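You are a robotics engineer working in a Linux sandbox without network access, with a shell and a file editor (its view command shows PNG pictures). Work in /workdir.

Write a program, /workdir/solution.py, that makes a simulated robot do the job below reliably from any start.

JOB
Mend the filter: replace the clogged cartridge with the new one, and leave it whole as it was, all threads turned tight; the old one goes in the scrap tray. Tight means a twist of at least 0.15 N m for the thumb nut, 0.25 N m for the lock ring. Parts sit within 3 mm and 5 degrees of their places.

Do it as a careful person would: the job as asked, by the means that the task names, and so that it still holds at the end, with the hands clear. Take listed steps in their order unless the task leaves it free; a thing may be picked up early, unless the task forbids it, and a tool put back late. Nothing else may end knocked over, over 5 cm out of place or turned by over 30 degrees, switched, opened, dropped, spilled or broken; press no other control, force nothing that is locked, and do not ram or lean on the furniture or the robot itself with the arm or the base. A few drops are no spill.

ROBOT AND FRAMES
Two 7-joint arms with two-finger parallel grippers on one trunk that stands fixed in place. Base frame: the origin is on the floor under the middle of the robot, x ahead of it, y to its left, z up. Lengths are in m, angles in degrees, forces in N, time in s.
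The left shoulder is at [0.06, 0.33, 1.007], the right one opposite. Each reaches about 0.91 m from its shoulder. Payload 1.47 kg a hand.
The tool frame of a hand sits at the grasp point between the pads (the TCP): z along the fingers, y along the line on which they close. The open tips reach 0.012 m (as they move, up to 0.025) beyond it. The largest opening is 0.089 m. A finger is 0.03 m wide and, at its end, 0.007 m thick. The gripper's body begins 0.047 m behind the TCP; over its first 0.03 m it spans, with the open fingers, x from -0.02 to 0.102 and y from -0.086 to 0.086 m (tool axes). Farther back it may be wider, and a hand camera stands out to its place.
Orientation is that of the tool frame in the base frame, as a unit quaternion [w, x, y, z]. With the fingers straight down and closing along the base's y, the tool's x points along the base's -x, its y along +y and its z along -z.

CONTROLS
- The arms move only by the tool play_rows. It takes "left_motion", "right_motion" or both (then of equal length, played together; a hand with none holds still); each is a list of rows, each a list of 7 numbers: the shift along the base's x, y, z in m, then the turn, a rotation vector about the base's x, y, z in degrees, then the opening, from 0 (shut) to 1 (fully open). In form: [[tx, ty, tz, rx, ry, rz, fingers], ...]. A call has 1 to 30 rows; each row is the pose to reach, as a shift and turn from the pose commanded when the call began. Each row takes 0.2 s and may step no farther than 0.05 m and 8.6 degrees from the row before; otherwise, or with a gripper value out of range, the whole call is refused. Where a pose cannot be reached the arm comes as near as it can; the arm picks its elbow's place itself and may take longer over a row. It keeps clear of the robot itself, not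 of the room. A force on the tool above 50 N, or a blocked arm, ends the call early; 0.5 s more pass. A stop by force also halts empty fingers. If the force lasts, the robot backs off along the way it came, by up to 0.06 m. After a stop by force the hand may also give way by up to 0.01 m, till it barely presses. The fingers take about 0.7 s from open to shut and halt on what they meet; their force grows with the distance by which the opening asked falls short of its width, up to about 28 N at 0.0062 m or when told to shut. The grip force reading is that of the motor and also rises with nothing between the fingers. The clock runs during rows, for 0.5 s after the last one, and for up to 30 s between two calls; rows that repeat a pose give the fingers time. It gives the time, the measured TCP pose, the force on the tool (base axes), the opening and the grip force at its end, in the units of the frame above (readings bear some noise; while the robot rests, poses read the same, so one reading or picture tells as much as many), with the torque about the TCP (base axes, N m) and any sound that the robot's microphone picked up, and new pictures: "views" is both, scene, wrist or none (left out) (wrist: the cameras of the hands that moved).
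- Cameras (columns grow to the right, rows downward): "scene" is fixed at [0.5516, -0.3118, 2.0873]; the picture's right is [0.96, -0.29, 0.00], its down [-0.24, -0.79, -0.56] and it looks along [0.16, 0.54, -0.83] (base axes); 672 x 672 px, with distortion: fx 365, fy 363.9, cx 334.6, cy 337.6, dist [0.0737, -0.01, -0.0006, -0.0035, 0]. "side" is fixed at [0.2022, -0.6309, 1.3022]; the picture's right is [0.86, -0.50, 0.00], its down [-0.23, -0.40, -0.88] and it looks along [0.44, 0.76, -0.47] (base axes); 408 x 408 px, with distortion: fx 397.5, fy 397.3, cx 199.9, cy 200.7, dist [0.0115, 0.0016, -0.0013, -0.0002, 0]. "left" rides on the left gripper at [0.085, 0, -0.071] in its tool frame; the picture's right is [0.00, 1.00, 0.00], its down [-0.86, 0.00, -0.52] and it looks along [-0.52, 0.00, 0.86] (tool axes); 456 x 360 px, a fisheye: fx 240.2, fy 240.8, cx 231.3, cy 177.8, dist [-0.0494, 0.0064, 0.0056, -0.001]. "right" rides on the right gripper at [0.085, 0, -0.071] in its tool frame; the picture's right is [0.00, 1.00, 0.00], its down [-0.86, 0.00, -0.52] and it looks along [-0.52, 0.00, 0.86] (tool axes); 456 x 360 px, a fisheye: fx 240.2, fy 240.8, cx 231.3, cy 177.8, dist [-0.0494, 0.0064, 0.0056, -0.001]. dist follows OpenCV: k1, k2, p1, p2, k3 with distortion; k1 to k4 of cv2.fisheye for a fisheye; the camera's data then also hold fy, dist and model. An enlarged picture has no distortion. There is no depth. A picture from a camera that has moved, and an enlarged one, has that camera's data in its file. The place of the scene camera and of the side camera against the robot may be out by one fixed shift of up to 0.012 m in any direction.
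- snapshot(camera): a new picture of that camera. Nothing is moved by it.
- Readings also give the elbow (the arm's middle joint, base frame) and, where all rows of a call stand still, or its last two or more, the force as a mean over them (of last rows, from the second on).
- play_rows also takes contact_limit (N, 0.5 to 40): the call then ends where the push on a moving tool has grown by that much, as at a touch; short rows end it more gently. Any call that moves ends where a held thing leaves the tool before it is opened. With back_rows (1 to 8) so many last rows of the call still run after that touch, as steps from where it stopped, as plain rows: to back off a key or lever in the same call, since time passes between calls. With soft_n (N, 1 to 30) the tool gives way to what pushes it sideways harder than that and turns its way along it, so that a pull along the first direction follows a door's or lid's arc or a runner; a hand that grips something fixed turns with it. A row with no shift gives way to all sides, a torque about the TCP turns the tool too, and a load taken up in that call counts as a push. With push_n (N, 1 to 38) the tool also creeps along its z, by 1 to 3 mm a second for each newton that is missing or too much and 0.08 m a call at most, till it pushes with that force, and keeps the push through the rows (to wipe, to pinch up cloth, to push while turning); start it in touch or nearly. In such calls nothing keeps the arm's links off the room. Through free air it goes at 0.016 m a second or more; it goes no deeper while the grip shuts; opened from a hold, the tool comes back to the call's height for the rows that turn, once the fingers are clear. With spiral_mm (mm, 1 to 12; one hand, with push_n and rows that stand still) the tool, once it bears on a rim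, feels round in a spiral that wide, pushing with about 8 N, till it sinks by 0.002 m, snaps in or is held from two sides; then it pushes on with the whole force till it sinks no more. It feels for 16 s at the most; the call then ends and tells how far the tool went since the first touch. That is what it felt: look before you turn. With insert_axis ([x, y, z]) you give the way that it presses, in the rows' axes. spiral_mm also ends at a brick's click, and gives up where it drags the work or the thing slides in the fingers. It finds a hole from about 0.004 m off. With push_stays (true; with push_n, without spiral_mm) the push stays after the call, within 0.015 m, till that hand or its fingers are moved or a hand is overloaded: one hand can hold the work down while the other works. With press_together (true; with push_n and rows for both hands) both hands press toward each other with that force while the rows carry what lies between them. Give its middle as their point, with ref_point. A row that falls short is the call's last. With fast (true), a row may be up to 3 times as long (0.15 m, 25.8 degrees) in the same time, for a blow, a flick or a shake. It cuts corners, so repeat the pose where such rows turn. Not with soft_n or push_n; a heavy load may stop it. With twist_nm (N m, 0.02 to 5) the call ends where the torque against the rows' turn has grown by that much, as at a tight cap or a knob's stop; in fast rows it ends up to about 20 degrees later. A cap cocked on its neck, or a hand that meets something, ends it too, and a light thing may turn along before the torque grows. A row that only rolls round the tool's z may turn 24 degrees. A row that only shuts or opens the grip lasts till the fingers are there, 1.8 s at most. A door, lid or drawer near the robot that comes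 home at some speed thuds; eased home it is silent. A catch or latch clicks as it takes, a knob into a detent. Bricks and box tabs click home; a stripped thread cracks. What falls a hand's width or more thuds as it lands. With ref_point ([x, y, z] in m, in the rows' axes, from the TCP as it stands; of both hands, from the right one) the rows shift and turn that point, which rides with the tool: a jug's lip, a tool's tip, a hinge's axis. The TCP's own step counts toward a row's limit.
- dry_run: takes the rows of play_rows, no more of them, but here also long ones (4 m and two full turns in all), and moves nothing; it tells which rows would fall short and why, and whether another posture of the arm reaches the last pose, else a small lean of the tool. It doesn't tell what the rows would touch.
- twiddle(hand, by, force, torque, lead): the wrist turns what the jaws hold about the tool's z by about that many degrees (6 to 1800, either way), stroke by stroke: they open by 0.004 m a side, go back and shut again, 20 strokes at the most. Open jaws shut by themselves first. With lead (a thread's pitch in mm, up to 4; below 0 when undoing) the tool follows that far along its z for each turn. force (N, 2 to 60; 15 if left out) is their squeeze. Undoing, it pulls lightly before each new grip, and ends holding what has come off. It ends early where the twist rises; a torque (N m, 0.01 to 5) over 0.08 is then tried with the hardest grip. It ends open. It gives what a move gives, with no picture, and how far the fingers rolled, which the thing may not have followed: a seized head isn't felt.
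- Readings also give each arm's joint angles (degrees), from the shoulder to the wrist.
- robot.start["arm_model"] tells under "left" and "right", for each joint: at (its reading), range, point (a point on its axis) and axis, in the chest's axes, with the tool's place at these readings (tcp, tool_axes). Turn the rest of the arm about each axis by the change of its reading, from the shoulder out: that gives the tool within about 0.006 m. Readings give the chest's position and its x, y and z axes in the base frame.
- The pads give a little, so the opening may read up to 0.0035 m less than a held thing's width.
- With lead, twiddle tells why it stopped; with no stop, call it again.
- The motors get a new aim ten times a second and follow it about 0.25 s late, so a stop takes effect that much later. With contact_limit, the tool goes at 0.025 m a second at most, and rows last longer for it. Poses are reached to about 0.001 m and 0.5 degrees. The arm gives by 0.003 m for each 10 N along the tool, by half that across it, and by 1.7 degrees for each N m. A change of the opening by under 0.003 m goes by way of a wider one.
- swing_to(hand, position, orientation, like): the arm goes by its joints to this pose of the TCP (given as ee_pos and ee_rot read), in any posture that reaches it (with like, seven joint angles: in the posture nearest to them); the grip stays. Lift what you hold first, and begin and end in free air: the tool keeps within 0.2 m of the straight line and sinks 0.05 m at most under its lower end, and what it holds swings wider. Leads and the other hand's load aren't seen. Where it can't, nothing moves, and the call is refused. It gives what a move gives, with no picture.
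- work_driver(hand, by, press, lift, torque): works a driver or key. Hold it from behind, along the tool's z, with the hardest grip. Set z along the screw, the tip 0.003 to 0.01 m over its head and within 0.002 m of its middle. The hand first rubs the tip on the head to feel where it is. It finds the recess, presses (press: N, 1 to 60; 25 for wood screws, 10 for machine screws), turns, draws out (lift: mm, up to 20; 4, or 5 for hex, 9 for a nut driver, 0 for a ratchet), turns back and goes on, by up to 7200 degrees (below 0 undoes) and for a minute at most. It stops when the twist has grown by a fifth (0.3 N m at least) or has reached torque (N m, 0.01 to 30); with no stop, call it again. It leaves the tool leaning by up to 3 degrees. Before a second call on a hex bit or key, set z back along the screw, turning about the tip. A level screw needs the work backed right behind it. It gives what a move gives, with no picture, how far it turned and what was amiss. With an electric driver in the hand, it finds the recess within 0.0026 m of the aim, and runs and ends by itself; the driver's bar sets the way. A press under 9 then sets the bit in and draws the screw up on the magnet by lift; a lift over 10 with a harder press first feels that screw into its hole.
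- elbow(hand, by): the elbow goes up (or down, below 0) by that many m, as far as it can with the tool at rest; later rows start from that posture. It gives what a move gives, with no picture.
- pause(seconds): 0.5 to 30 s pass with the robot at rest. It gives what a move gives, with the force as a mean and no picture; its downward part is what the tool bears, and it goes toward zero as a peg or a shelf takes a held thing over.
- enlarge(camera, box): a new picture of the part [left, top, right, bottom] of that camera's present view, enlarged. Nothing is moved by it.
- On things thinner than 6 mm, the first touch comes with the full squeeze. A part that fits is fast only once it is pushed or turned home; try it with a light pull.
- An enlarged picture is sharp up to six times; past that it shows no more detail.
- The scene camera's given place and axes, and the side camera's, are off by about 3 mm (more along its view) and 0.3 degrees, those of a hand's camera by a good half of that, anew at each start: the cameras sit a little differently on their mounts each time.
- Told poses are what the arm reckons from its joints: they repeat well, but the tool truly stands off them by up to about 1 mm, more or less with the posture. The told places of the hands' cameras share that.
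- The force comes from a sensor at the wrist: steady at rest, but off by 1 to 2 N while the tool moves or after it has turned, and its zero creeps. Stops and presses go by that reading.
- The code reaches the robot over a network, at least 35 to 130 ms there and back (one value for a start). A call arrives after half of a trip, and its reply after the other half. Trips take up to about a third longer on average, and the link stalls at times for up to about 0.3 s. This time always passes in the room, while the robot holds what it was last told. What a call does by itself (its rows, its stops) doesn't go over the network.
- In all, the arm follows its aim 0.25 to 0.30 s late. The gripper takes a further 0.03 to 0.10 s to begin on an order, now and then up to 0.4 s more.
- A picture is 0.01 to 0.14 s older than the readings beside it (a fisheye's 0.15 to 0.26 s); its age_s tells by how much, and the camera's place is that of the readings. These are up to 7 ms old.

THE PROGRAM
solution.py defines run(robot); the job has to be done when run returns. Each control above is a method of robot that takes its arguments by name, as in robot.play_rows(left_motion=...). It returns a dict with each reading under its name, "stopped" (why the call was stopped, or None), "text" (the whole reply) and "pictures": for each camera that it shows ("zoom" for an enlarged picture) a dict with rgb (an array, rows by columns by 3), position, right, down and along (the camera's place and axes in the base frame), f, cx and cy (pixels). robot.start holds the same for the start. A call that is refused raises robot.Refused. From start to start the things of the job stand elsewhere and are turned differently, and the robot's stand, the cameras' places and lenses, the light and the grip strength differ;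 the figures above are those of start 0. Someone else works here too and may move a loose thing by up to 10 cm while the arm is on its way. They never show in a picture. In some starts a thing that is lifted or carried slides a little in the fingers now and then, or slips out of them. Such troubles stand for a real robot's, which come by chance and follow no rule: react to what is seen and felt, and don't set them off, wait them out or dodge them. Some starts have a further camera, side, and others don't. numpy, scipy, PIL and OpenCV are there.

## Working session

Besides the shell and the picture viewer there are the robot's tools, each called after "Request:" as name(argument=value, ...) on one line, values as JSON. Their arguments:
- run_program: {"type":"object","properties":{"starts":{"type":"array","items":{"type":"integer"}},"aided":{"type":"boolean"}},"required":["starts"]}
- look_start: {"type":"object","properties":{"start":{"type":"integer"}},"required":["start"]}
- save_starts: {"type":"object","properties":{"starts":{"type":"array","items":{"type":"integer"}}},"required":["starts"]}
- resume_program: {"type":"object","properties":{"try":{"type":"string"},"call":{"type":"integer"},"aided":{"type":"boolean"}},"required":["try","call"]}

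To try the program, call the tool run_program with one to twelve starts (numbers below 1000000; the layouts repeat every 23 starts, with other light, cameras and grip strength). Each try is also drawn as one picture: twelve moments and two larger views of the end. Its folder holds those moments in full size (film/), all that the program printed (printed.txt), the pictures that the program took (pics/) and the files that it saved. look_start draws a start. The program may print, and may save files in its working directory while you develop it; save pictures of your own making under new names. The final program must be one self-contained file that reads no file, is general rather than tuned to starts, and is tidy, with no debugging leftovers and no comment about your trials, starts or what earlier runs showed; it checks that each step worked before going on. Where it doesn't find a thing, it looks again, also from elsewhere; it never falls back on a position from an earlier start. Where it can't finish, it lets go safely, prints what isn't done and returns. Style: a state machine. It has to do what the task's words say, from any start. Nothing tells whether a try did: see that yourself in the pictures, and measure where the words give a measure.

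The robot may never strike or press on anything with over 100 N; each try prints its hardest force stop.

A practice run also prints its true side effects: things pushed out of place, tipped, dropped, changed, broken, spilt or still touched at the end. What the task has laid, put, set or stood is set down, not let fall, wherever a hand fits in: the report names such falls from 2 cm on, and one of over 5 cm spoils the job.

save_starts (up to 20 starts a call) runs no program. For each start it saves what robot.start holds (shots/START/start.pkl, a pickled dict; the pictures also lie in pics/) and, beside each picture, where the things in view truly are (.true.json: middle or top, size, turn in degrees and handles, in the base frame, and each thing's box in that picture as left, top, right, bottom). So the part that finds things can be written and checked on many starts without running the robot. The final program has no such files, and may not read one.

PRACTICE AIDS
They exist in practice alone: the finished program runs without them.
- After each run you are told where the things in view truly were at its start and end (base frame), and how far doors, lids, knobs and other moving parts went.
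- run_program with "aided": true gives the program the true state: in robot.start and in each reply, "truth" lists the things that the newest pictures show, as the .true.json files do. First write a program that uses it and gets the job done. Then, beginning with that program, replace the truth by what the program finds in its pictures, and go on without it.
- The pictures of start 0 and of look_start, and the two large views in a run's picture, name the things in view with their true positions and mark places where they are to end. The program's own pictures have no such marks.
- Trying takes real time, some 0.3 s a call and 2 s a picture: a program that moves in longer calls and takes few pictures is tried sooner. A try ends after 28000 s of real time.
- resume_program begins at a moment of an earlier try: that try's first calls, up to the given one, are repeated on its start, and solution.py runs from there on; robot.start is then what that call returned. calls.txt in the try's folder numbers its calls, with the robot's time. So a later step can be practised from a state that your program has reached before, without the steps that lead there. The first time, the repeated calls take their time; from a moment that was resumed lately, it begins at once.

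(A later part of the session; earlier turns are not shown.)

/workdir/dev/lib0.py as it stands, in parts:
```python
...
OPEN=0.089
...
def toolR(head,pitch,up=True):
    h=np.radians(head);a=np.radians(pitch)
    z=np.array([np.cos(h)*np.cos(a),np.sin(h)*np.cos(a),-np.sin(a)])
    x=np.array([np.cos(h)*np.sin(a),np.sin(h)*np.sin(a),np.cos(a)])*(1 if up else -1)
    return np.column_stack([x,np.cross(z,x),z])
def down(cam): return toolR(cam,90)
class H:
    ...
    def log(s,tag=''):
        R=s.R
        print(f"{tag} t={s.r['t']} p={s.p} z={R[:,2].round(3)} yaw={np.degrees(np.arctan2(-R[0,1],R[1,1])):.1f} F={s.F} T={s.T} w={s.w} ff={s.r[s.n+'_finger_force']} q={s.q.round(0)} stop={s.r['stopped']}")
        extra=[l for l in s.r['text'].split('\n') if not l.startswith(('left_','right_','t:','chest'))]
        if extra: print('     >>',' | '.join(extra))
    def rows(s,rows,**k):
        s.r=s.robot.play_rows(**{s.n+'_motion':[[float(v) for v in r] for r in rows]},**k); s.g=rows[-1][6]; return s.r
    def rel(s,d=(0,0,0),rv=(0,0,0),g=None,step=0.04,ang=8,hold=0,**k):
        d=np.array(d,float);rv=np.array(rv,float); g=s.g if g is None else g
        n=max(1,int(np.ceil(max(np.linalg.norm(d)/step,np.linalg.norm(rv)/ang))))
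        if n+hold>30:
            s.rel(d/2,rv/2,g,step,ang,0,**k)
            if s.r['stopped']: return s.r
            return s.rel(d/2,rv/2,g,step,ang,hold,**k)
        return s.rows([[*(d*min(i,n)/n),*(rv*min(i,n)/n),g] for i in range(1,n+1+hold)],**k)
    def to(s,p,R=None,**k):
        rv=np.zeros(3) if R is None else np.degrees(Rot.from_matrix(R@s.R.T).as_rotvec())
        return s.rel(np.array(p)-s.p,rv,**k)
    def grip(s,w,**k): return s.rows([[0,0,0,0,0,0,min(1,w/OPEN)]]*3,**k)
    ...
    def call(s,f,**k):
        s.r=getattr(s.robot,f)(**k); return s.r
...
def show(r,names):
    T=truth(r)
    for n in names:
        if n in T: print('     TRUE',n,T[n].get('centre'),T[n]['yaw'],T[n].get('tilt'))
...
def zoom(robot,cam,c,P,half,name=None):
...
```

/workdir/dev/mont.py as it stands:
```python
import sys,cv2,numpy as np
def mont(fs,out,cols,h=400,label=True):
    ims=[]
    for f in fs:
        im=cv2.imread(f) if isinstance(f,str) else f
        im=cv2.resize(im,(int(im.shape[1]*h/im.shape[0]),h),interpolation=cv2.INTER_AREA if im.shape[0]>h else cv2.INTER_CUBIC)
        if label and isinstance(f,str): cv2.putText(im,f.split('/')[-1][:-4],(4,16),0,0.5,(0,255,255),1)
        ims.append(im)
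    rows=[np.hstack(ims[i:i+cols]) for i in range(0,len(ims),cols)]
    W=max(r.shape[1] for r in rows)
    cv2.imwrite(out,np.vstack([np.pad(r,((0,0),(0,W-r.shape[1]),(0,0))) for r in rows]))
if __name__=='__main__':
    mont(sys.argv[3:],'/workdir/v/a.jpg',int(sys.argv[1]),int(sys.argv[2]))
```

Request:
resume_program(try="005_start22", call=74, aided=true)

```text
start 22: the program ran to its end; ended at 367 s after 32 calls; force stops 0; side effects: filter nut is still touched; picture: runs/006_start22/film.png
truly, at the start (base frame, m): filter head middle [0.629, 0.237, 0.829], turned -68.0 degrees; new cartridge middle [0.666, 0.435, 0.785], turned -76.0 degrees; end disc middle [0.629, 0.237, 0.893], turned -68.0 degrees; filter dome middle [0.629, 0.237, 0.866], turned -68.0 degrees; thumb nut middle [0.629, 0.237, 0.904], turned -68.0 degrees; lock ring middle [0.629, 0.237, 0.81], turned -68.0 degrees; clogged cartridge middle [0.629, 0.237, 0.852], turned -68.0 degrees; filter scrap top [0.644, -0.106, 0.753], turned -90.0 degrees; scrap tray middle [0.644, -0.106, 0.764], turned -90.0 degrees
truly, at the end (base frame, m): filter head middle [0.629, 0.237, 0.829], turned -68.0 degrees; new cartridge middle [0.666, 0.435, 0.785], turned -76.0 degrees; end disc middle [0.629, 0.237, 0.893], turned -68.0 degrees; filter dome middle [0.72, 0.09, 0.804], turned -68.0 degrees; thumb nut middle [0.63, 0.237, 0.917], turned -70.0 degrees; lock ring middle [0.719, 0.09, 0.758], turned -56.0 degrees; clogged cartridge middle [0.629, 0.237, 0.852], turned -68.0 degrees; filter scrap top [0.644, -0.106, 0.753], turned -90.0 degrees; filter board middle [0.646, 0.134, 0.744], turned -90.0 degrees; filter leaflet middle [0.912, 0.065, 0.873], turned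 -90.0 degrees; scrap tray middle [0.644, -0.106, 0.764], turned -90.0 degrees
 a turn about the tool's z of: [220.0, -190.0] | stopped in row 9 (left hand): the force on the tool changed by as much as was asked; the commanded pose now lies on the row's line, as far along as the tool got
     TRUE lock ring [0.719, 0.09, 0.758] -56.0 0
     TRUE filter dome [0.72, 0.09, 0.804] -68.0 0
over nut t=149.9 p=[0.6289 0.2367 0.961 ] z=[-0.    -0.004 -1.   ] yaw=169.9 F=[-0.1  0.1 -0.2] T=[0.   0.   0.01] w=0.0439 ff=0.0 q=[ 9. 21.  1. 91. -0. 68. -1.] stop=None
     >> left joints allow a turn about the tool's z of: [180.0, -180.0]
at nut t=152.0 p=[0.6294 0.2366 0.9246] z=[-0.002 -0.002 -1.   ] yaw=169.9 F=[ 0.3 -0.1  0.1] T=[0.02 0.04 0.  ] w=0.0439 ff=0.2 q=[ 9. 22.  1. 94. -0. 63. -1.] stop=None
     >> left joints allow a turn about the tool's z of: [210.0, -210.0]
gripped t=153.6 p=[0.6294 0.2367 0.9245] z=[ 0.     0.004 -1.   ] yaw=169.9 F=[0.1 0.3 0. ] T=[-0.08  0.05  0.04] w=0.0244 ff=27.8 q=[ 9. 22.  1. 94. -0. 63. -0.] stop=None
     >> left joints allow a turn about the tool's z of: [210.0, -210.0]
real 64.14760041236877
twiddle t=205.0 p=[0.6293 0.2368 0.9277] z=[-0.011 -0.009 -1.   ] yaw=-14.4 F=[ 0.1 -0.4 -0.8] T=[0.07 0.03 0.01] w=0.0363 ff=0.0 q=[ 34.  26. -30.  93.  14.  66. 166.] stop=None
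     >> fingers rolled: -720.0 | strokes: 5
t: 205.0
     TRUE thumb nut [0.629, 0.237, 0.906] -82.0 0
     TRUE end disc [0.629, 0.237, 0.893] -68.0 0
twiddle t=274.3 p=[0.6292 0.237  0.9298] z=[-0.019 -0.006 -1.   ] yaw=165.8 F=[-0.3 -0.1  0.1] T=[ 0.02 -0.04 -0.01] w=0.0353 ff=0.1 q=[ 7. 23.  2. 92. -1. 66. -5.] stop=None
     >> fingers rolled: -720.0 | strokes: 6
t: 274.3
     TRUE thumb nut [0.629, 0.237, 0.909] -82.0 0
     TRUE end disc [0.629, 0.237, 0.893] -68.0 0
twiddle t=335.1 p=[0.63   0.2367 0.932 ] z=[-0.026  0.001 -1.   ] yaw=165.5 F=[-0.2 -0.2  0.1] T=[ 0.05 -0.04 -0.02] w=0.0353 ff=0.0 q=[ 6. 24.  4. 91. -2. 67. -4.] stop=None
     >> fingers rolled: -720.0 | strokes: 6
t: 335.1
     TRUE thumb nut [0.629, 0.237, 0.911] -82.0 0
     TRUE end disc [0.629, 0.237, 0.893] -68.0 0
twiddle t=367.2 p=[0.6299 0.2368 0.9376] z=[-0.031  0.    -1.   ] yaw=-24.0 F=[ 0.  -0.3 -1.3] T=[0.07 0.02 0.  ] w=0.0248 ff=27.8 q=[ 26.  25. -20.  90.   9.  68. 160.] stop=it has come off its thread and is still held
     >> fingers rolled: -410.0 | strokes: 5 | stopped: it has come off its thread and is still held
t: 367.2
     TRUE thumb nut [0.63, 0.237, 0.917] -70.0 3
     TRUE end disc [0.629, 0.237, 0.893] -68.0 0
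real 468.9681007862091
```

```bash
cd /workdir/runs/006_start22; grep -v "allow a turn about the tool's z of: \[[-0-9., ]*\]$" printed.txt | head -22 | cut -c1-260; tail -12 calls.txt; ls pics/*.png | tr '\n' ' '; python3 ../../dev/mont.py 4 360 dome_grip.png nut_over.png nut_grip.png $(ls pics/*_left.png | sed -n '2,5p;$p')
```

```text
open t=124.2 p=[0.6248 0.2312 0.828 ] z=[ 0.641  0.751 -0.157] yaw=-130.6 F=[-0.1 -0.2 -0.3] T=[ 0.02 -0.03 -0.01] w=0.0795 ff=0.2 q=[ 98.  98. -74. 117.  15.  27.  94.] stop=None
up t=126.6 p=[0.5796 0.1787 0.9884] z=[ 0.636  0.755 -0.16 ] yaw=-130.2 F=[ 0.1 -0.1  0. ] T=[-0.01 -0.01  0.01] w=0.0795 ff=0.0 q=[109.  86. -90. 123.   9.  37.  81.] stop=None
swing t=129.9 p=[0.6091 0.2365 1.001 ] z=[ 0.335 -0.057 -0.94 ] yaw=169.9 F=[-0.8 -0.1 -0.5] T=[ 0.   -0.13  0.03] w=0.0795 ff=0.1 q=[ 11.   2.  -2. 116.   0.  42.  -1.] stop=None
     TRUE lock ring [0.629, 0.237, 0.815] -56.0 0
     TRUE filter dome [0.629, 0.237, 0.866] -68.0 0
at dome t=134.4 p=[0.6288 0.2366 0.9045] z=[ 0.337 -0.063 -0.94 ] yaw=169.9 F=[0.  0.  0.2] T=[0.01 0.   0.  ] w=0.0716 ff=0.1 q=[ 11.  12.  -2. 120.   2.  28.  -2.] stop=None
gripped t=136.0 p=[0.6288 0.2365 0.9047] z=[ 0.337 -0.063 -0.94 ] yaw=169.9 F=[-0.1  0.1  0.1] T=[ 0.   -0.02 -0.01] w=0.0449 ff=27.5 q=[ 11.  12.  -2. 120.   2.  28.  -2.] stop=None
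lift t=137.4 p=[0.6289 0.2364 0.9249] z=[ 0.337 -0.063 -0.94 ] yaw=169.9 F=[-0.1  0.1 -1. ] T=[-0.02 -0.02  0.  ] w=0.0449 ff=27.9 q=[ 11.  11.  -2. 118.   1.  31.  -2.] stop=None
lifted t=139.2 p=[0.6285 0.2364 1.0296] z=[ 0.337 -0.063 -0.94 ] yaw=169.9 F=[-0.1  0.  -0.9] T=[ 0.   -0.02  0.  ] w=0.0449 ff=27.7 q=[ 11.   4.  -2. 108.   1.  48.  -1.] stop=None
     TRUE lock ring [0.629, 0.237, 0.936] -56.0 0
     TRUE filter dome [0.629, 0.236, 0.992] -68.0 0
     TRUE thumb nut [0.629, 0.237, 0.904] -68.0 0
dome down t=145.4 p=[0.7194 0.0902 0.8427] z=[ 0.338 -0.063 -0.939] yaw=169.9 F=[ 0.  -0.1  0.5] T=[0.04 0.   0.01] w=0.0449 ff=27.9 q=[20. 40.  0. 88. -7. 33. 16.] stop=stopped in row 9 (left hand): the force on the tool changed by as much as was asked; the c
     >> left joints allow a turn about the tool's z of: [220.0, -190.0] | stopped in row 9 (left hand): the force on the tool changed by as much as was asked; the commanded pose now lies on the row's line, as far along as the tool got
     TRUE lock ring [0.719, 0.09, 0.758] -56.0 0
     TRUE filter dome [0.72, 0.09, 0.804] -68.0 0
over nut t=149.9 p=[0.6289 0.2367 0.961 ] z=[-0.    -0.004 -1.   ] yaw=169.9 F=[-0.1  0.1 -0.2] T=[0.   0.   0.01] w=0.0439 ff=0.0 q=[ 9. 21.  1. 91. -0. 68. -1.] stop=None
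at nut t=152.0 p=[0.6294 0.2366 0.9246] z=[-0.002 -0.002 -1.   ] yaw=169.9 F=[ 0.3 -0.1  0.1] T=[0.02 0.04 0.  ] w=0.0439 ff=0.2 q=[ 9. 22.  1. 94. -0. 63. -1.] stop=None
gripped t=153.6 p=[0.6294 0.2367 0.9245] z=[ 0.     0.004 -1.   ] yaw=169.9 F=[0.1 0.3 0. ] T=[-0.08  0.05  0.04] w=0.0244 ff=27.8 q=[ 9. 22.  1. 94. -0. 63. -0.] stop=None
real 64.14760041236877
twiddle t=205.0 p=[0.6293 0.2368 0.9277] z=[-0.011 -0.009 -1.   ] yaw=-14.4 F=[ 0.1 -0.4 -0.8] T=[0.07 0.03 0.01] w=0.0363 ff=0.0 q=[ 34.  26. -30.  93.  14.  66. 166.] stop=None
     >> fingers rolled: -720.0 | strokes: 5
95 152.0 s play_rows
96 153.6 s play_rows
97 153.7 s snapshot
98 153.7 s enlarge
99 205.0 s twiddle
100 205.0 s snapshot
101 274.3 s twiddle
102 274.4 s snapshot
103 335.1 s twiddle
104 335.2 s snapshot
105 367.2 s twiddle
106 367.3 s snapshot
pics/104_left.png pics/107_left.png pics/108_zoom.png pics/111_left.png pics/111_scene.png pics/117_left.png pics/119_left.png pics/120_zoom.png pics/123_left.png pics/124_zoom.png pics/127_left.png pics/130_left.png pics/133_left.png pics/136_left.png 
```

View /workdir/v/a.jpg

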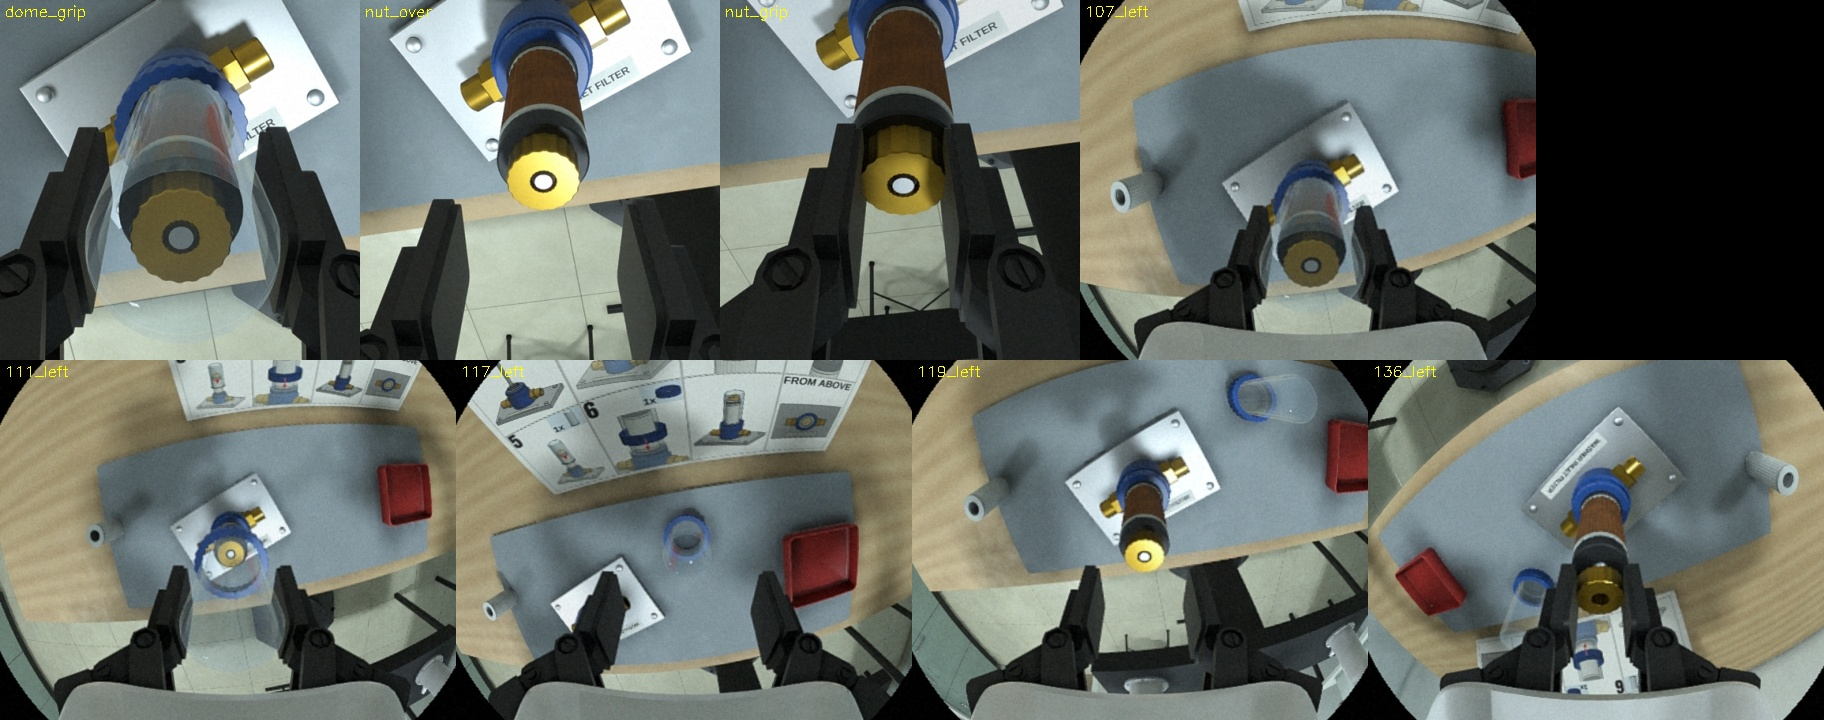

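```bash
cd /workdir
cat > dev/e4.py <<'EOF'
def roll(L,deg,dz=0,**k):
    n=int(np.ceil(abs(deg)/23)); z=L.R[:,2]; z=np.array([0,0,-1.])
    L.rows([[0,0,dz*i/n,*(-z*deg*i/n),L.g] for i in range(1,n+1)],**k)
def cam(L): return np.degrees(np.arctan2(L.R[1,0],L.R[0,0]))
def pics(robot,L,name,P=None,half=70):
    r=robot.snapshot(camera='left'); c=r['pictures']['left']
    zoom(robot,'left',c,L.p+L.R[:,2]*0.02 if P is None else P,half,name)
    return r
def setdown(L,S,z,tag):
    L.to([S[0],S[1],L.p[2]],step=0.03); L.to([S[0],S[1],z+0.006],step=0.03); L.rel(d=(0,0,-0.012),step=0.002,contact_limit=3); L.log(tag+' down')
def run(robot):
    t0=time.time()
    L=H(robot,g=0); F=np.array([0.629,0.2367,0]); z=0.9245
    try: roll(L,140,0.0005)
    except robot.Refused as e: print('refused',e); return
    L.log('first'); z+=0.0005
    for i in range(12):
        L.rows([[0,0,0,0,0,0,0.036/OPEN]]); roll(L,-280); L.to(F+[0,0,z],down(-150)); 
        if i<2: L.log('back')
        L.rows([[0,0,0,0,0,0,0]])
        if i<2: L.log('grip')
        roll(L,280,0.001); z+=0.00097; L.log('turn')
        if i>=6:
            L.rel(d=(0,0,0.0025),step=0.0013); L.log('  pull')
            if L.F[2]>-2.5: break
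            L.rel(d=(0,0,-0.0025))
    print('real',time.time()-t0)
    L.rel(d=(0,0,0.015)); roll(L,-140); L.to(L.p,down(-10)); show(pics(robot,L,'nut_held'),['thumb nut']); L.log('nut held')
    setdown(L,[0.58,0.10],0.9245-0.149,'nut'); L.grip(0.045); L.rel(d=(0,0,0.03)); show(pics(robot,L,'nut_mat',np.array([0.58,0.10,0.76])),['thumb nut'])
    L.rel(d=(0,0,0.15)); L.to(F+[0,0,0.95],g=0.05/OPEN); pics(robot,L,'disc_over',F+[0,0,0.9])
    L.to(F+[0,0,0.914],down(-10),contact_limit=5); L.grip(0); L.log('disc grip'); pics(robot,L,'disc_grip')
    L.rel(d=(0,0,0.035),step=0.01); L.log('disc up'); show(pics(robot,L,'disc_held'),['end disc','clogged cartridge'])
    setdown(L,[0.64,0.10],0.914-0.139,'disc'); L.grip(0.05); L.rel(d=(0,0,0.03)); show(pics(robot,L,'disc_mat',np.array([0.64,0.10,0.76])),['end disc'])
    L.rel(d=(0,0,0.15)); L.to(F+[0,0,0.95],g=0.055/OPEN); pics(robot,L,'cart_over',F+[0,0,0.89])
    R=toolR(-10,70); L.to(F+[0,0,0.95],R); L.to(F+[0,0,0.877],R,contact_limit=5); L.grip(0); L.log('cart grip'); pics(robot,L,'cart_grip')
    L.rel(d=(0,0,0.01),contact_limit=10); L.log('cart pull')
    L.rel(d=(0,0,0.10),step=0.02); L.log('cart up'); show(pics(robot,L,'cart_held'),['clogged cartridge'])
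    L.to([0.644,-0.09,0.98],toolR(-35,70),step=0.03); setdown(L,[0.644,-0.09],0.877-0.063,'cart'); L.grip(0.06); L.rel(d=(0,0,0.08),views='wrist');show(L.r,['clogged cartridge'])
    L.rel(d=(0,0,0.09)); L.to(F+[0,0,0.95],down(-10)); pics(robot,L,'rod_over',F+[0,0,0.87])
    L.to(F+[-0.03,0,0.95],toolR(-10,40)); pics(robot,L,'rod_side',F+[0,0,0.85])
    print('real',time.time()-t0)
EOF
cat dev/lib0.py dev/e4.py > solution.py
```

```text
(no output)
```

Request:
resume_program(try="006_start22", call=96, aided=true)

```text
start 22: the program ran to its end; ended at 291 s after 100 calls; force stops 0; side effects: none; picture: runs/007_start22/film.png
truly, at the start (base frame, m): filter head middle [0.629, 0.237, 0.829], turned -68.0 degrees; new cartridge middle [0.666, 0.435, 0.785], turned -76.0 degrees; end disc middle [0.629, 0.237, 0.893], turned -68.0 degrees; filter dome middle [0.629, 0.237, 0.866], turned -68.0 degrees; thumb nut middle [0.629, 0.237, 0.904], turned -68.0 degrees; lock ring middle [0.629, 0.237, 0.81], turned -68.0 degrees; clogged cartridge middle [0.629, 0.237, 0.852], turned -68.0 degrees; filter scrap top [0.644, -0.106, 0.753], turned -90.0 degrees; scrap tray middle [0.644, -0.106, 0.764], turned -90.0 degrees
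truly, at the end (base frame, m): filter head middle [0.629, 0.237, 0.829], turned -68.0 degrees; new cartridge middle [0.666, 0.435, 0.785], turned -76.0 degrees; end disc middle [0.647, 0.098, 0.754], turned -70.0 degrees; filter dome middle [0.72, 0.09, 0.804], turned -68.0 degrees; thumb nut middle [0.579, 0.099, 0.755], turned -12.0 degrees; lock ring middle [0.72, 0.09, 0.758], turned -56.0 degrees; clogged cartridge middle [0.644, -0.089, 0.789], turned -94.0 degrees; filter scrap top [0.644, -0.106, 0.753], turned -90.0 degrees; filter board middle [0.645, 0.134, 0.744], turned -90.0 degrees; filter leaflet middle [0.912, 0.065, 0.873], turned -90.0 degrees; scrap tray middle [0.644, -0.106, 0.764], turned -90.0 degrees
a turn about the tool's z of: [210.0, -210.0]
disc up t=253.1 p=[0.629  0.2381 0.9485] z=[ 0.002 -0.002 -1.   ] yaw=170.4 F=[ 0.1  0.1 -0.5] T=[-0.03  0.02 -0.01] w=0.0337 ff=27.9 q=[ 6. 21.  3. 92. -1. 66.  0.] stop=None
     >> left joints allow a turn about the tool's z of: [180.0, -180.0]
     TRUE end disc [0.629, 0.238, 0.928] -68.0 0
     TRUE clogged cartridge [0.629, 0.237, 0.852] -68.0 0
disc down t=257.9 p=[0.6459 0.0983 0.789 ] z=[ 0.061 -0.013 -0.998] yaw=170.4 F=[-0.4  0.4  0.7] T=[-0.06 -0.13  0.01] w=0.0337 ff=27.6 q=[18. 40.  5. 91. -5. 46. 15.] stop=stopped in row 4 (left hand): the force on the tool changed by as much as was asked; the commanded pose now lies on the row's line, as far along as the tool got
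     >> left joints allow a turn about the tool's z of: [210.0, -190.0] | stopped in row 4 (left hand): the force on the tool changed by as much as was asked; the commanded pose now lies on the row's line, as far along as the tool got
     TRUE end disc [0.647, 0.098, 0.754] -70.0 0
cart grip t=269.6 p=[0.6297 0.2369 0.876 ] z=[ 0.336 -0.052 -0.941] yaw=169.9 F=[0.  0.1 0.2] T=[-0.03  0.02 -0.01] w=0.034 ff=27.9 q=[  7.  15.   2. 121.  -2.  24.   1.] stop=None
     >> left joints allow a turn about the tool's z of: [210.0, -220.0]
cart pull t=270.6 p=[0.6299 0.2366 0.8863] z=[ 0.336 -0.052 -0.941] yaw=169.9 F=[ 0.  -0.1 -0.5] T=[ 0.01 -0.01  0.01] w=0.034 ff=28.0 q=[  7.  14.   2. 120.  -2.  26.   0.] stop=None
     >> left joints allow a turn about the tool's z of: [210.0, -220.0]
cart up t=272.2 p=[0.6298 0.2363 0.9865] z=[ 0.335 -0.053 -0.941] yaw=169.9 F=[ 0.4  0.1 -0.8] T=[-0.02  0.03 -0.01] w=0.034 ff=28.2 q=[  7.   7.   3. 113.  -1.  41.  -0.] stop=None
     >> left joints allow a turn about the tool's z of: [170.0, -180.0]
     TRUE clogged cartridge [0.63, 0.237, 0.963] -69.0 1
cart down t=283.1 p=[ 0.6442 -0.0891  0.8127] z=[ 0.279 -0.2   -0.939] yaw=144.7 F=[-0.2  0.   0.6] T=[-0.03  0.    0.  ] w=0.034 ff=28.1 q=[ -6.  72.  70.  78. -79.  58.  35.] stop=stopped in row 6 (left hand): the force on the tool changed by as much as was asked; the commanded pose now lies on the row's line, as far along as the tool got
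     >> left joints allow a turn about the tool's z of: [210.0, -140.0] | stopped in row 6 (left hand): the force on the tool changed by as much as was asked; the commanded pose now lies on the row's line, as far along as the tool got
     TRUE clogged cartridge [0.644, -0.089, 0.789] -94.0 0
real 253.32085418701172
```

```bash
cd /workdir/runs; cd $(ls | tail -1); pwd; grep -v "allow a turn about the tool's z of: \[[-0-9., ]*\]$" printed.txt | cut -c1-190 | head -28
```

```text
/workdir/runs/007_start22
first t=155.6 p=[0.6295 0.2365 0.925 ] z=[ 0.    -0.004 -1.   ] yaw=-49.7 F=[ 0.6 -0.2 -0.2] T=[0.   0.04 0.01] w=0.0231 ff=28.2 q=[ 25.  24. -19.  94.   9.  64. 134.] stop=None
back t=160.5 p=[0.6284 0.2369 0.9248] z=[ 0.004 -0.001 -1.   ] yaw=30.1 F=[ 0.2  0.  -0.7] T=[0.   0.05 0.  ] w=0.0363 ff=0.0 q=[  -9.   24.   22.   95.  -10.   63. -134.] stop=None
grip t=161.5 p=[0.6286 0.2364 0.9249] z=[ 0.004 -0.001 -1.   ] yaw=30.1 F=[ 1.1 -1.  -0.5] T=[-0.03  0.02  0.  ] w=0.0244 ff=28.3 q=[  -9.   24.   22.   95.  -10.   63. -134.] stop=None
turn t=164.6 p=[0.6298 0.2362 0.9258] z=[-0.002  0.001 -1.   ] yaw=-49.4 F=[ 3.9 -1.  -0.9] T=[ 0.    0.04 -0.01] w=0.0231 ff=28.1 q=[ 24.  24. -18.  94.   8.  64. 135.] stop=None
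back t=170.0 p=[0.6286 0.2371 0.9253] z=[-0.005  0.003 -1.   ] yaw=30.4 F=[-0.1 -0.1 -0.8] T=[0.01 0.   0.01] w=0.0363 ff=0.1 q=[  -9.   24.   23.   94.  -10.   64. -134.] stop=None
grip t=170.9 p=[0.6289 0.2368 0.9255] z=[-0.005  0.003 -1.   ] yaw=30.4 F=[ 0.1 -0.2 -0.6] T=[-0.02  0.    0.01] w=0.0244 ff=27.7 q=[  -9.   24.   23.   94.  -10.   64. -134.] stop=None
turn t=174.1 p=[0.629  0.2367 0.9263] z=[ 0.004  0.005 -1.   ] yaw=-49.6 F=[-0.3 -0.5 -0.3] T=[ 0.05 -0.01  0.02] w=0.0244 ff=28.0 q=[ 24.  23. -17.  95.   7.  63. 135.] stop=None
turn t=183.2 p=[0.6294 0.2367 0.9288] z=[ 0.001  0.002 -1.   ] yaw=-49.9 F=[-0.2 -0.3  1.5] T=[ 0.02  0.07 -0.02] w=0.0248 ff=28.0 q=[ 23.  23. -17.  94.   7.  64. 135.] stop=None
turn t=192.4 p=[0.6291 0.2371 0.9285] z=[ 0.002  0.004 -1.   ] yaw=-49.7 F=[ 1.2  2.2 -0.4] T=[ 0.03  0.02 -0.03] w=0.0248 ff=27.9 q=[ 23.  23. -16.  94.   7.  64. 135.] stop=None
turn t=202.0 p=[0.6293 0.237  0.9305] z=[-0.002  0.001 -1.   ] yaw=-49.7 F=[ 0.6 -0.5 -0.4] T=[0.06 0.02 0.  ] w=0.0231 ff=27.8 q=[ 23.  23. -16.  94.   7.  64. 135.] stop=None
turn t=211.4 p=[0.6299 0.2363 0.9303] z=[ 0.005 -0.004 -1.   ] yaw=-49.5 F=[ 2.  -3.3 -0.5] T=[ 0.04  0.04 -0.04] w=0.0231 ff=28.2 q=[ 23.  23. -16.  94.   7.  64. 135.] stop=None
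turn t=220.5 p=[0.6295 0.2367 0.931 ] z=[-0.003 -0.003 -1.   ] yaw=-49.9 F=[ 0.  -0.2 -0.2] T=[ 0.01  0.02 -0.02] w=0.0244 ff=28.1 q=[ 22.  23. -16.  93.   7.  65. 135.] stop=None
  pull t=221.5 p=[0.6295 0.2366 0.931 ] z=[-0.003 -0.003 -1.   ] yaw=-49.9 F=[ 1.9 -0.6 -6.7] T=[ 0.01 -0.06  0.03] w=0.0244 ff=28.0 q=[ 22.  23. -16.  94.   7.  65. 135.] stop=None
turn t=231.5 p=[0.6294 0.2369 0.9326] z=[ 0.  0. -1.] yaw=-49.7 F=[-0.2 -0.2 -0.5] T=[0.05 0.01 0.  ] w=0.0248 ff=28.1 q=[ 22.  23. -16.  94.   7.  64. 135.] stop=None
  pull t=232.5 p=[0.6288 0.2368 0.935 ] z=[ 0.  0. -1.] yaw=-49.9 F=[-0.1 -0.1 -0.8] T=[ 0.03 -0.01  0.01] w=0.0248 ff=28.1 q=[ 22.  23. -16.  94.   7.  65. 135.] stop=None
real 141.1090738773346
     TRUE thumb nut [0.628, 0.237, 0.929] -12.0 0
nut held t=236.0 p=[0.6289 0.2367 0.9498] z=[ 0.002 -0.    -1.   ] yaw=170.1 F=[-0.2  0.  -0.2] T=[-0.01 -0.03 -0.01] w=0.0248 ff=27.6 q=[ 7. 21.  3. 92. -1. 66.  0.] stop=None
nut down t=241.1 p=[0.58   0.0993 0.7762] z=[ 0.002 -0.002 -1.   ] yaw=169.7 F=[0.  0.2 0. ] T=[-0.04  0.01  0.  ] w=0.0248 ff=28.0 q=[ 18.  33.   6. 104.  -5.  42.  17.] stop=stopped in row
     >> left joints allow a turn about the tool's z of: [220.0, -190.0] | stopped in row 6 (left hand): the force on the tool changed by as much as was asked; the commanded pose now lies on 
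     TRUE thumb nut [0.579, 0.099, 0.755] -12.0 0
disc grip t=251.7 p=[0.629  0.2376 0.913 ] z=[ 0.002 -0.002 -1.   ] yaw=170.2 F=[-0.2 -0.9  0. ] T=[-0.01  0.    0.  ] w=0.0337 ff=28.0 q=[ 7. 23.  3. 96. -1. 61.  0.] stop=None
disc up t=253.1 p=[0.629  0.2381 0.9485] z=[ 0.002 -0.002 -1.   ] yaw=170.4 F=[ 0.1  0.1 -0.5] T=[-0.03  0.02 -0.01] w=0.0337 ff=27.9 q=[ 6. 21.  3. 92. -1. 66.  0.] stop=None
     TRUE end disc [0.629, 0.238, 0.928] -68.0 0
     TRUE clogged cartridge [0.629, 0.237, 0.852] -68.0 0
disc down t=257.9 p=[0.6459 0.0983 0.789 ] z=[ 0.061 -0.013 -0.998] yaw=170.4 F=[-0.4  0.4  0.7] T=[-0.06 -0.13  0.01] w=0.0337 ff=27.6 q=[18. 40.  5. 91. -5. 46. 15.] stop=stopped in row 4 
     >> left joints allow a turn about the tool's z of: [210.0, -190.0] | stopped in row 4 (left hand): the force on the tool changed by as much as was asked; the commanded pose now lies on 
     TRUE end disc [0.647, 0.098, 0.754] -70.0 0
```

```bash
cd /workdir/runs/007_start22; ls film | tr '\n' ' '; python3 ../../dev/mont.py 4 360 nut_held.png nut_mat.png disc_over.png disc_grip.png disc_held.png disc_mat.png cart_over.png cart_grip.png cart_held.png rod_over.png rod_side.png film/10*.png; tail -40 calls.txt | tr '\n' ';'
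```

```text
00_121s.png 01_130s.png 02_145s.png 03_154s.png 04_165s.png 05_184s.png 06_197s.png 07_220s.png 08_232s.png 09_245s.png 10_278s.png 11_291s.png 157 249.3 s play_rows;158 251.7 s play_rows;159 251.7 s snapshot;160 251.8 s enlarge;161 253.1 s play_rows;162 253.2 s snapshot;163 253.2 s enlarge;164 254.8 s play_rows;165 256.6 s play_rows;166 257.9 s play_rows;167 259.2 s play_rows;168 260.0 s play_rows;169 260.1 s snapshot;170 260.1 s enlarge;171 261.6 s play_rows;172 263.2 s play_rows;173 263.2 s snapshot;174 263.3 s enlarge;175 264.5 s play_rows;176 268.0 s play_rows;177 269.6 s play_rows;178 269.6 s snapshot;179 269.6 s enlarge;180 270.6 s play_rows;181 272.2 s play_rows;182 272.2 s snapshot;183 272.3 s enlarge;184 277.6 s play_rows;185 279.6 s play_rows;186 281.5 s play_rows;187 283.1 s play_rows;188 284.5 s play_rows;189 285.5 s play_rows;190 286.7 s play_rows;191 289.1 s play_rows;192 289.1 s snapshot;193 289.1 s enlarge;194 291.1 s play_rows;195 291.2 s snapshot;196 291.2 s enlarge;
```

View /workdir/v/a.jpg

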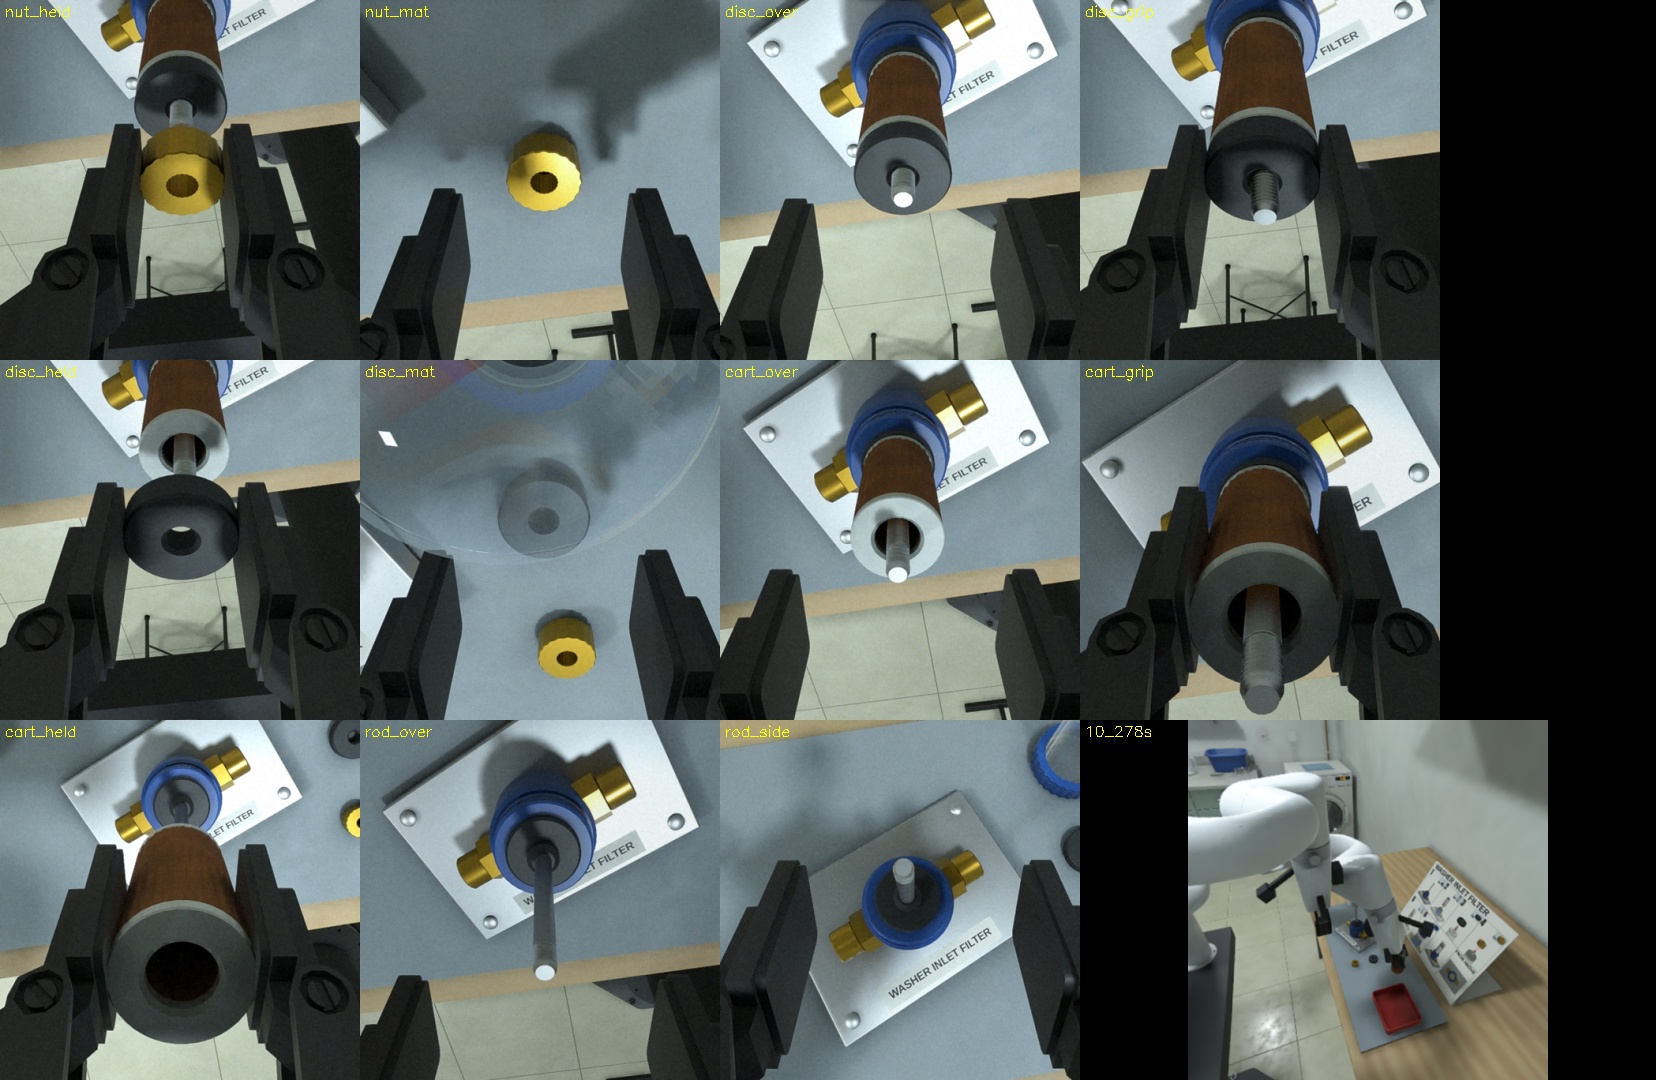

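```bash
cd /workdir
cat > dev/e5.py <<'EOF'
def roll(L,deg,dz=0,rate=23,**k):
    n=int(np.ceil(abs(deg)/rate)); z=np.array([0,0,-1.])
    L.rows([[0,0,dz*i/n,*(-z*deg*i/n),L.g] for i in range(1,n+1)],**k)
def cam(L): return np.degrees(np.arctan2(L.R[1,0],L.R[0,0]))
def pics(robot,L,name,P=None,half=70):
    r=robot.snapshot(camera='left'); c=r['pictures']['left']
    zoom(robot,'left',c,L.p+L.R[:,2]*0.02 if P is None else P,half,name)
    return r
def exact(L,p,R,**k):
    L.to(p,R,**k)
    for i in range(3):
        e=L.p-p; a=np.degrees(Rot.from_matrix(L.R@R.T).as_rotvec()); print('   err',(e*1000).round(1),a.round(2))
        if np.abs(e).max()<0.00025: break
        L.to(p,R)
def run(robot):
    t0=time.time()
    L=H(robot); F=np.array([0.629,0.2367,0]); N=np.array([0.666,0.435,0])
    R=toolR(10,70)
    L.to(N+[0,0,0.95],R); L.to(N+[0,0,0.86],R,g=0.7); r=pics(robot,L,'new_over',N+[0,0,0.82]); show(r,['new cartridge'])
    exact(L,N+[0,0,0.81],R); L.grip(0); L.log('grip')
    L.rel(d=(0,0,0.175),step=0.03); R=toolR(-10,70); exact(L,F+[0,0,0.98],R); show(pics(robot,L,'new_held'),['new cartridge'])
    L.rel(d=(0,0,-0.015),contact_limit=4); L.log('in')
    L.rel(d=(0,0,-0.07),step=0.015); L.log('in2')
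    L.rel(d=(0,0,-0.025),step=0.003,contact_limit=4); L.log('seat'); L.grip(0.055); L.rel(d=(0,0,0.07),views='wrist'); show(L.r,['new cartridge'])
    for name,S,z0,w in [('end disc',np.array([0.647,0.098,0]),0.775,0.05),('thumb nut',np.array([0.579,0.099,0]),0.7755,0.042)]:
        R=down(-100)
        L.to(S+[0,0,0.95],R,g=w/OPEN); exact(L,S+[0,0,z0+0.01],R); L.rel(d=(0,0,-0.01),contact_limit=4); L.grip(0); L.log('grip')
        L.rel(d=(0,0,0.17),step=0.03); R=down(-10); exact(L,F+[0,0,0.941],R); show(pics(robot,L,name[-3:]+'_held'),[name])
        L.rel(d=(0,0,-0.032),step=0.002,contact_limit=3); L.log('seat'); show(robot.snapshot(camera='left'),[name])
        if name=='end disc': L.grip(0.05); L.rel(d=(0,0,0.04))
    print('real',time.time()-t0)
    L.rel(d=(0,0,-0.001)); L.log('press')
    roll(L,-140,-0.0005,twist_nm=0.1); L.log('first');show(robot.snapshot(camera='left'),['thumb nut'])
    z=L.p[2]
    for i in range(10):
        L.rows([[0,0,0,0,0,0,0.036/OPEN]]); roll(L,280); L.to(F+[0,0,z],down(130)); L.rows([[0,0,0,0,0,0,0]])
        L.rel(d=(0,0,-0.0005))
        roll(L,-280,-0.001,rate=23 if i<5 else 10,twist_nm=0.1); z-=0.00097; L.log('turn'); show(robot.snapshot(camera='left'),['thumb nut'])
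        if L.r['stopped']: break
    for i in range(10):
        L.call('pause',seconds=0.5); print('T',L.T,cam(L),L.r['text'].split('\n')[-1][:80])
        roll(L,-2,rate=1)
    show(robot.snapshot(camera='left'),['thumb nut'])
    print('real',time.time()-t0)
EOF
cat dev/lib0.py dev/e5.py > solution.py
```

```text
(no output)
```

Request:
resume_program(try="007_start22", call=196, aided=true)

```text
start 22: the program ran to its end; ended at 416 s after 104 calls; force stops 2, the hardest at 62 N; side effects: filter head is still touched; picture: runs/008_start22/film.png
truly, at the start (base frame, m): filter head middle [0.629, 0.237, 0.829], turned -68.0 degrees; new cartridge middle [0.666, 0.435, 0.785], turned -76.0 degrees; end disc middle [0.629, 0.237, 0.893], turned -68.0 degrees; filter dome middle [0.629, 0.237, 0.866], turned -68.0 degrees; thumb nut middle [0.629, 0.237, 0.904], turned -68.0 degrees; lock ring middle [0.629, 0.237, 0.81], turned -68.0 degrees; clogged cartridge middle [0.629, 0.237, 0.852], turned -68.0 degrees; filter scrap top [0.644, -0.106, 0.753], turned -90.0 degrees; scrap tray middle [0.644, -0.106, 0.764], turned -90.0 degrees
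truly, at the end (base frame, m): filter head middle [0.629, 0.237, 0.829], turned -69.0 degrees; new cartridge middle [0.629, 0.237, 0.852], turned -97.0 degrees; end disc middle [0.629, 0.237, 0.893], turned 21.0 degrees; filter dome middle [0.721, 0.09, 0.804], turned -68.0 degrees; thumb nut middle [0.549, 0.045, 0.755], turned -17.0 degrees; lock ring middle [0.721, 0.09, 0.758], turned -59.0 degrees; clogged cartridge middle [0.644, -0.089, 0.789], turned -94.0 degrees; filter scrap top [0.644, -0.106, 0.753], turned -90.0 degrees; filter board middle [0.646, 0.134, 0.744], turned -90.0 degrees; filter leaflet middle [0.912, 0.065, 0.873], turned -90.0 degrees; scrap tray middle [0.644, -0.106, 0.764], turned -90.0 degrees
ops so far: 2, the hardest at 62 N
     TRUE thumb nut [0.549, 0.045, 0.755] -17.0 0
turn t=366.2 p=[0.629  0.2367 0.9344] z=[ 0.  0. -1.] yaw=29.5 F=[0.4 0.4 2. ] T=[0.03 0.01 0.  ] w=0.0 ff=22.0 q=[ -45.   66.   93.   89.  -66.   93. -105.] stop=None
     >> left joints allow a turn about the tool's z of: [70.0, -300.0] | stops so far: 2, the hardest at 62 N
     TRUE thumb nut [0.549, 0.045, 0.755] -17.0 0
turn t=376.4 p=[0.6283 0.2359 0.9344] z=[ 0.001  0.002 -1.   ] yaw=29.2 F=[0.2 0.  4.5] T=[0.02 0.   0.01] w=0.0 ff=22.1 q=[ -45.   66.   93.   89.  -66.   93. -106.] stop=None
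     >> left joints allow a turn about the tool's z of: [70.0, -300.0] | stops so far: 2, the hardest at 62 N
     TRUE thumb nut [0.549, 0.045, 0.755] -17.0 0
turn t=387.3 p=[0.6284 0.2351 0.9344] z=[-0.001 -0.002 -1.   ] yaw=29.3 F=[-0.9  0.4  2.2] T=[ 0.01 -0.02 -0.01] w=0.0 ff=23.0 q=[ -45.   66.   93.   89.  -66.   93. -105.] stop=None
     >> left joints allow a turn about the tool's z of: [70.0, -300.0] | stops so far: 2, the hardest at 62 N
     TRUE thumb nut [0.549, 0.045, 0.755] -17.0 0
turn t=395.4 p=[0.6289 0.2368 0.9312] z=[ 0.01   0.001 -1.   ] yaw=-60.7 F=[-0.1  0.3 -0.1] T=[-0.03 -0.03 -0.03] w=0.0076 ff=27.9 q=[-36.  35.  59.  93. -32.  70. 149.] stop=stopped in row 2 (left hand): the torque grew by the amount asked; the commanded pose is now the measured one
     >> left joints allow a turn about the tool's z of: [340.0, -30.0] | stops so far: 2, the hardest at 62 N | stopped in row 2 (left hand): the torque grew by the amount asked; the commanded pose is now the measured one
     TRUE thumb nut [0.549, 0.045, 0.755] -17.0 0
T [ 0.01  0.   -0.04] 119.48610023547153 stops so far: 2, the hardest at 62 N
T [ 0.02 -0.03  0.08] 117.58016874686598 stops so far: 2, the hardest at 62 N
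T [ 0.01 -0.03  0.07] 115.57597334996848 stops so far: 2, the hardest at 62 N
T [-0.01  0.01  0.07] 113.66806519301822 stops so far: 2, the hardest at 62 N
T [-0.03 -0.02  0.06] 111.76119477054239 stops so far: 2, the hardest at 62 N
T [ 0.   -0.01  0.06] 109.6303049876316 stops so far: 2, the hardest at 62 N
T [-0.05 -0.03  0.06] 107.56567766775683 stops so far: 2, the hardest at 62 N
T [-0.02  0.    0.04] 105.59522459043212 stops so far: 2, the hardest at 62 N
T [ 0.01 -0.02  0.04] 103.64649210620162 stops so far: 2, the hardest at 62 N
T [-0.01  0.02  0.03] 101.60625354656368 stops so far: 2, the hardest at 62 N
     TRUE thumb nut [0.549, 0.045, 0.755] -17.0 0
real 274.67276263237
```

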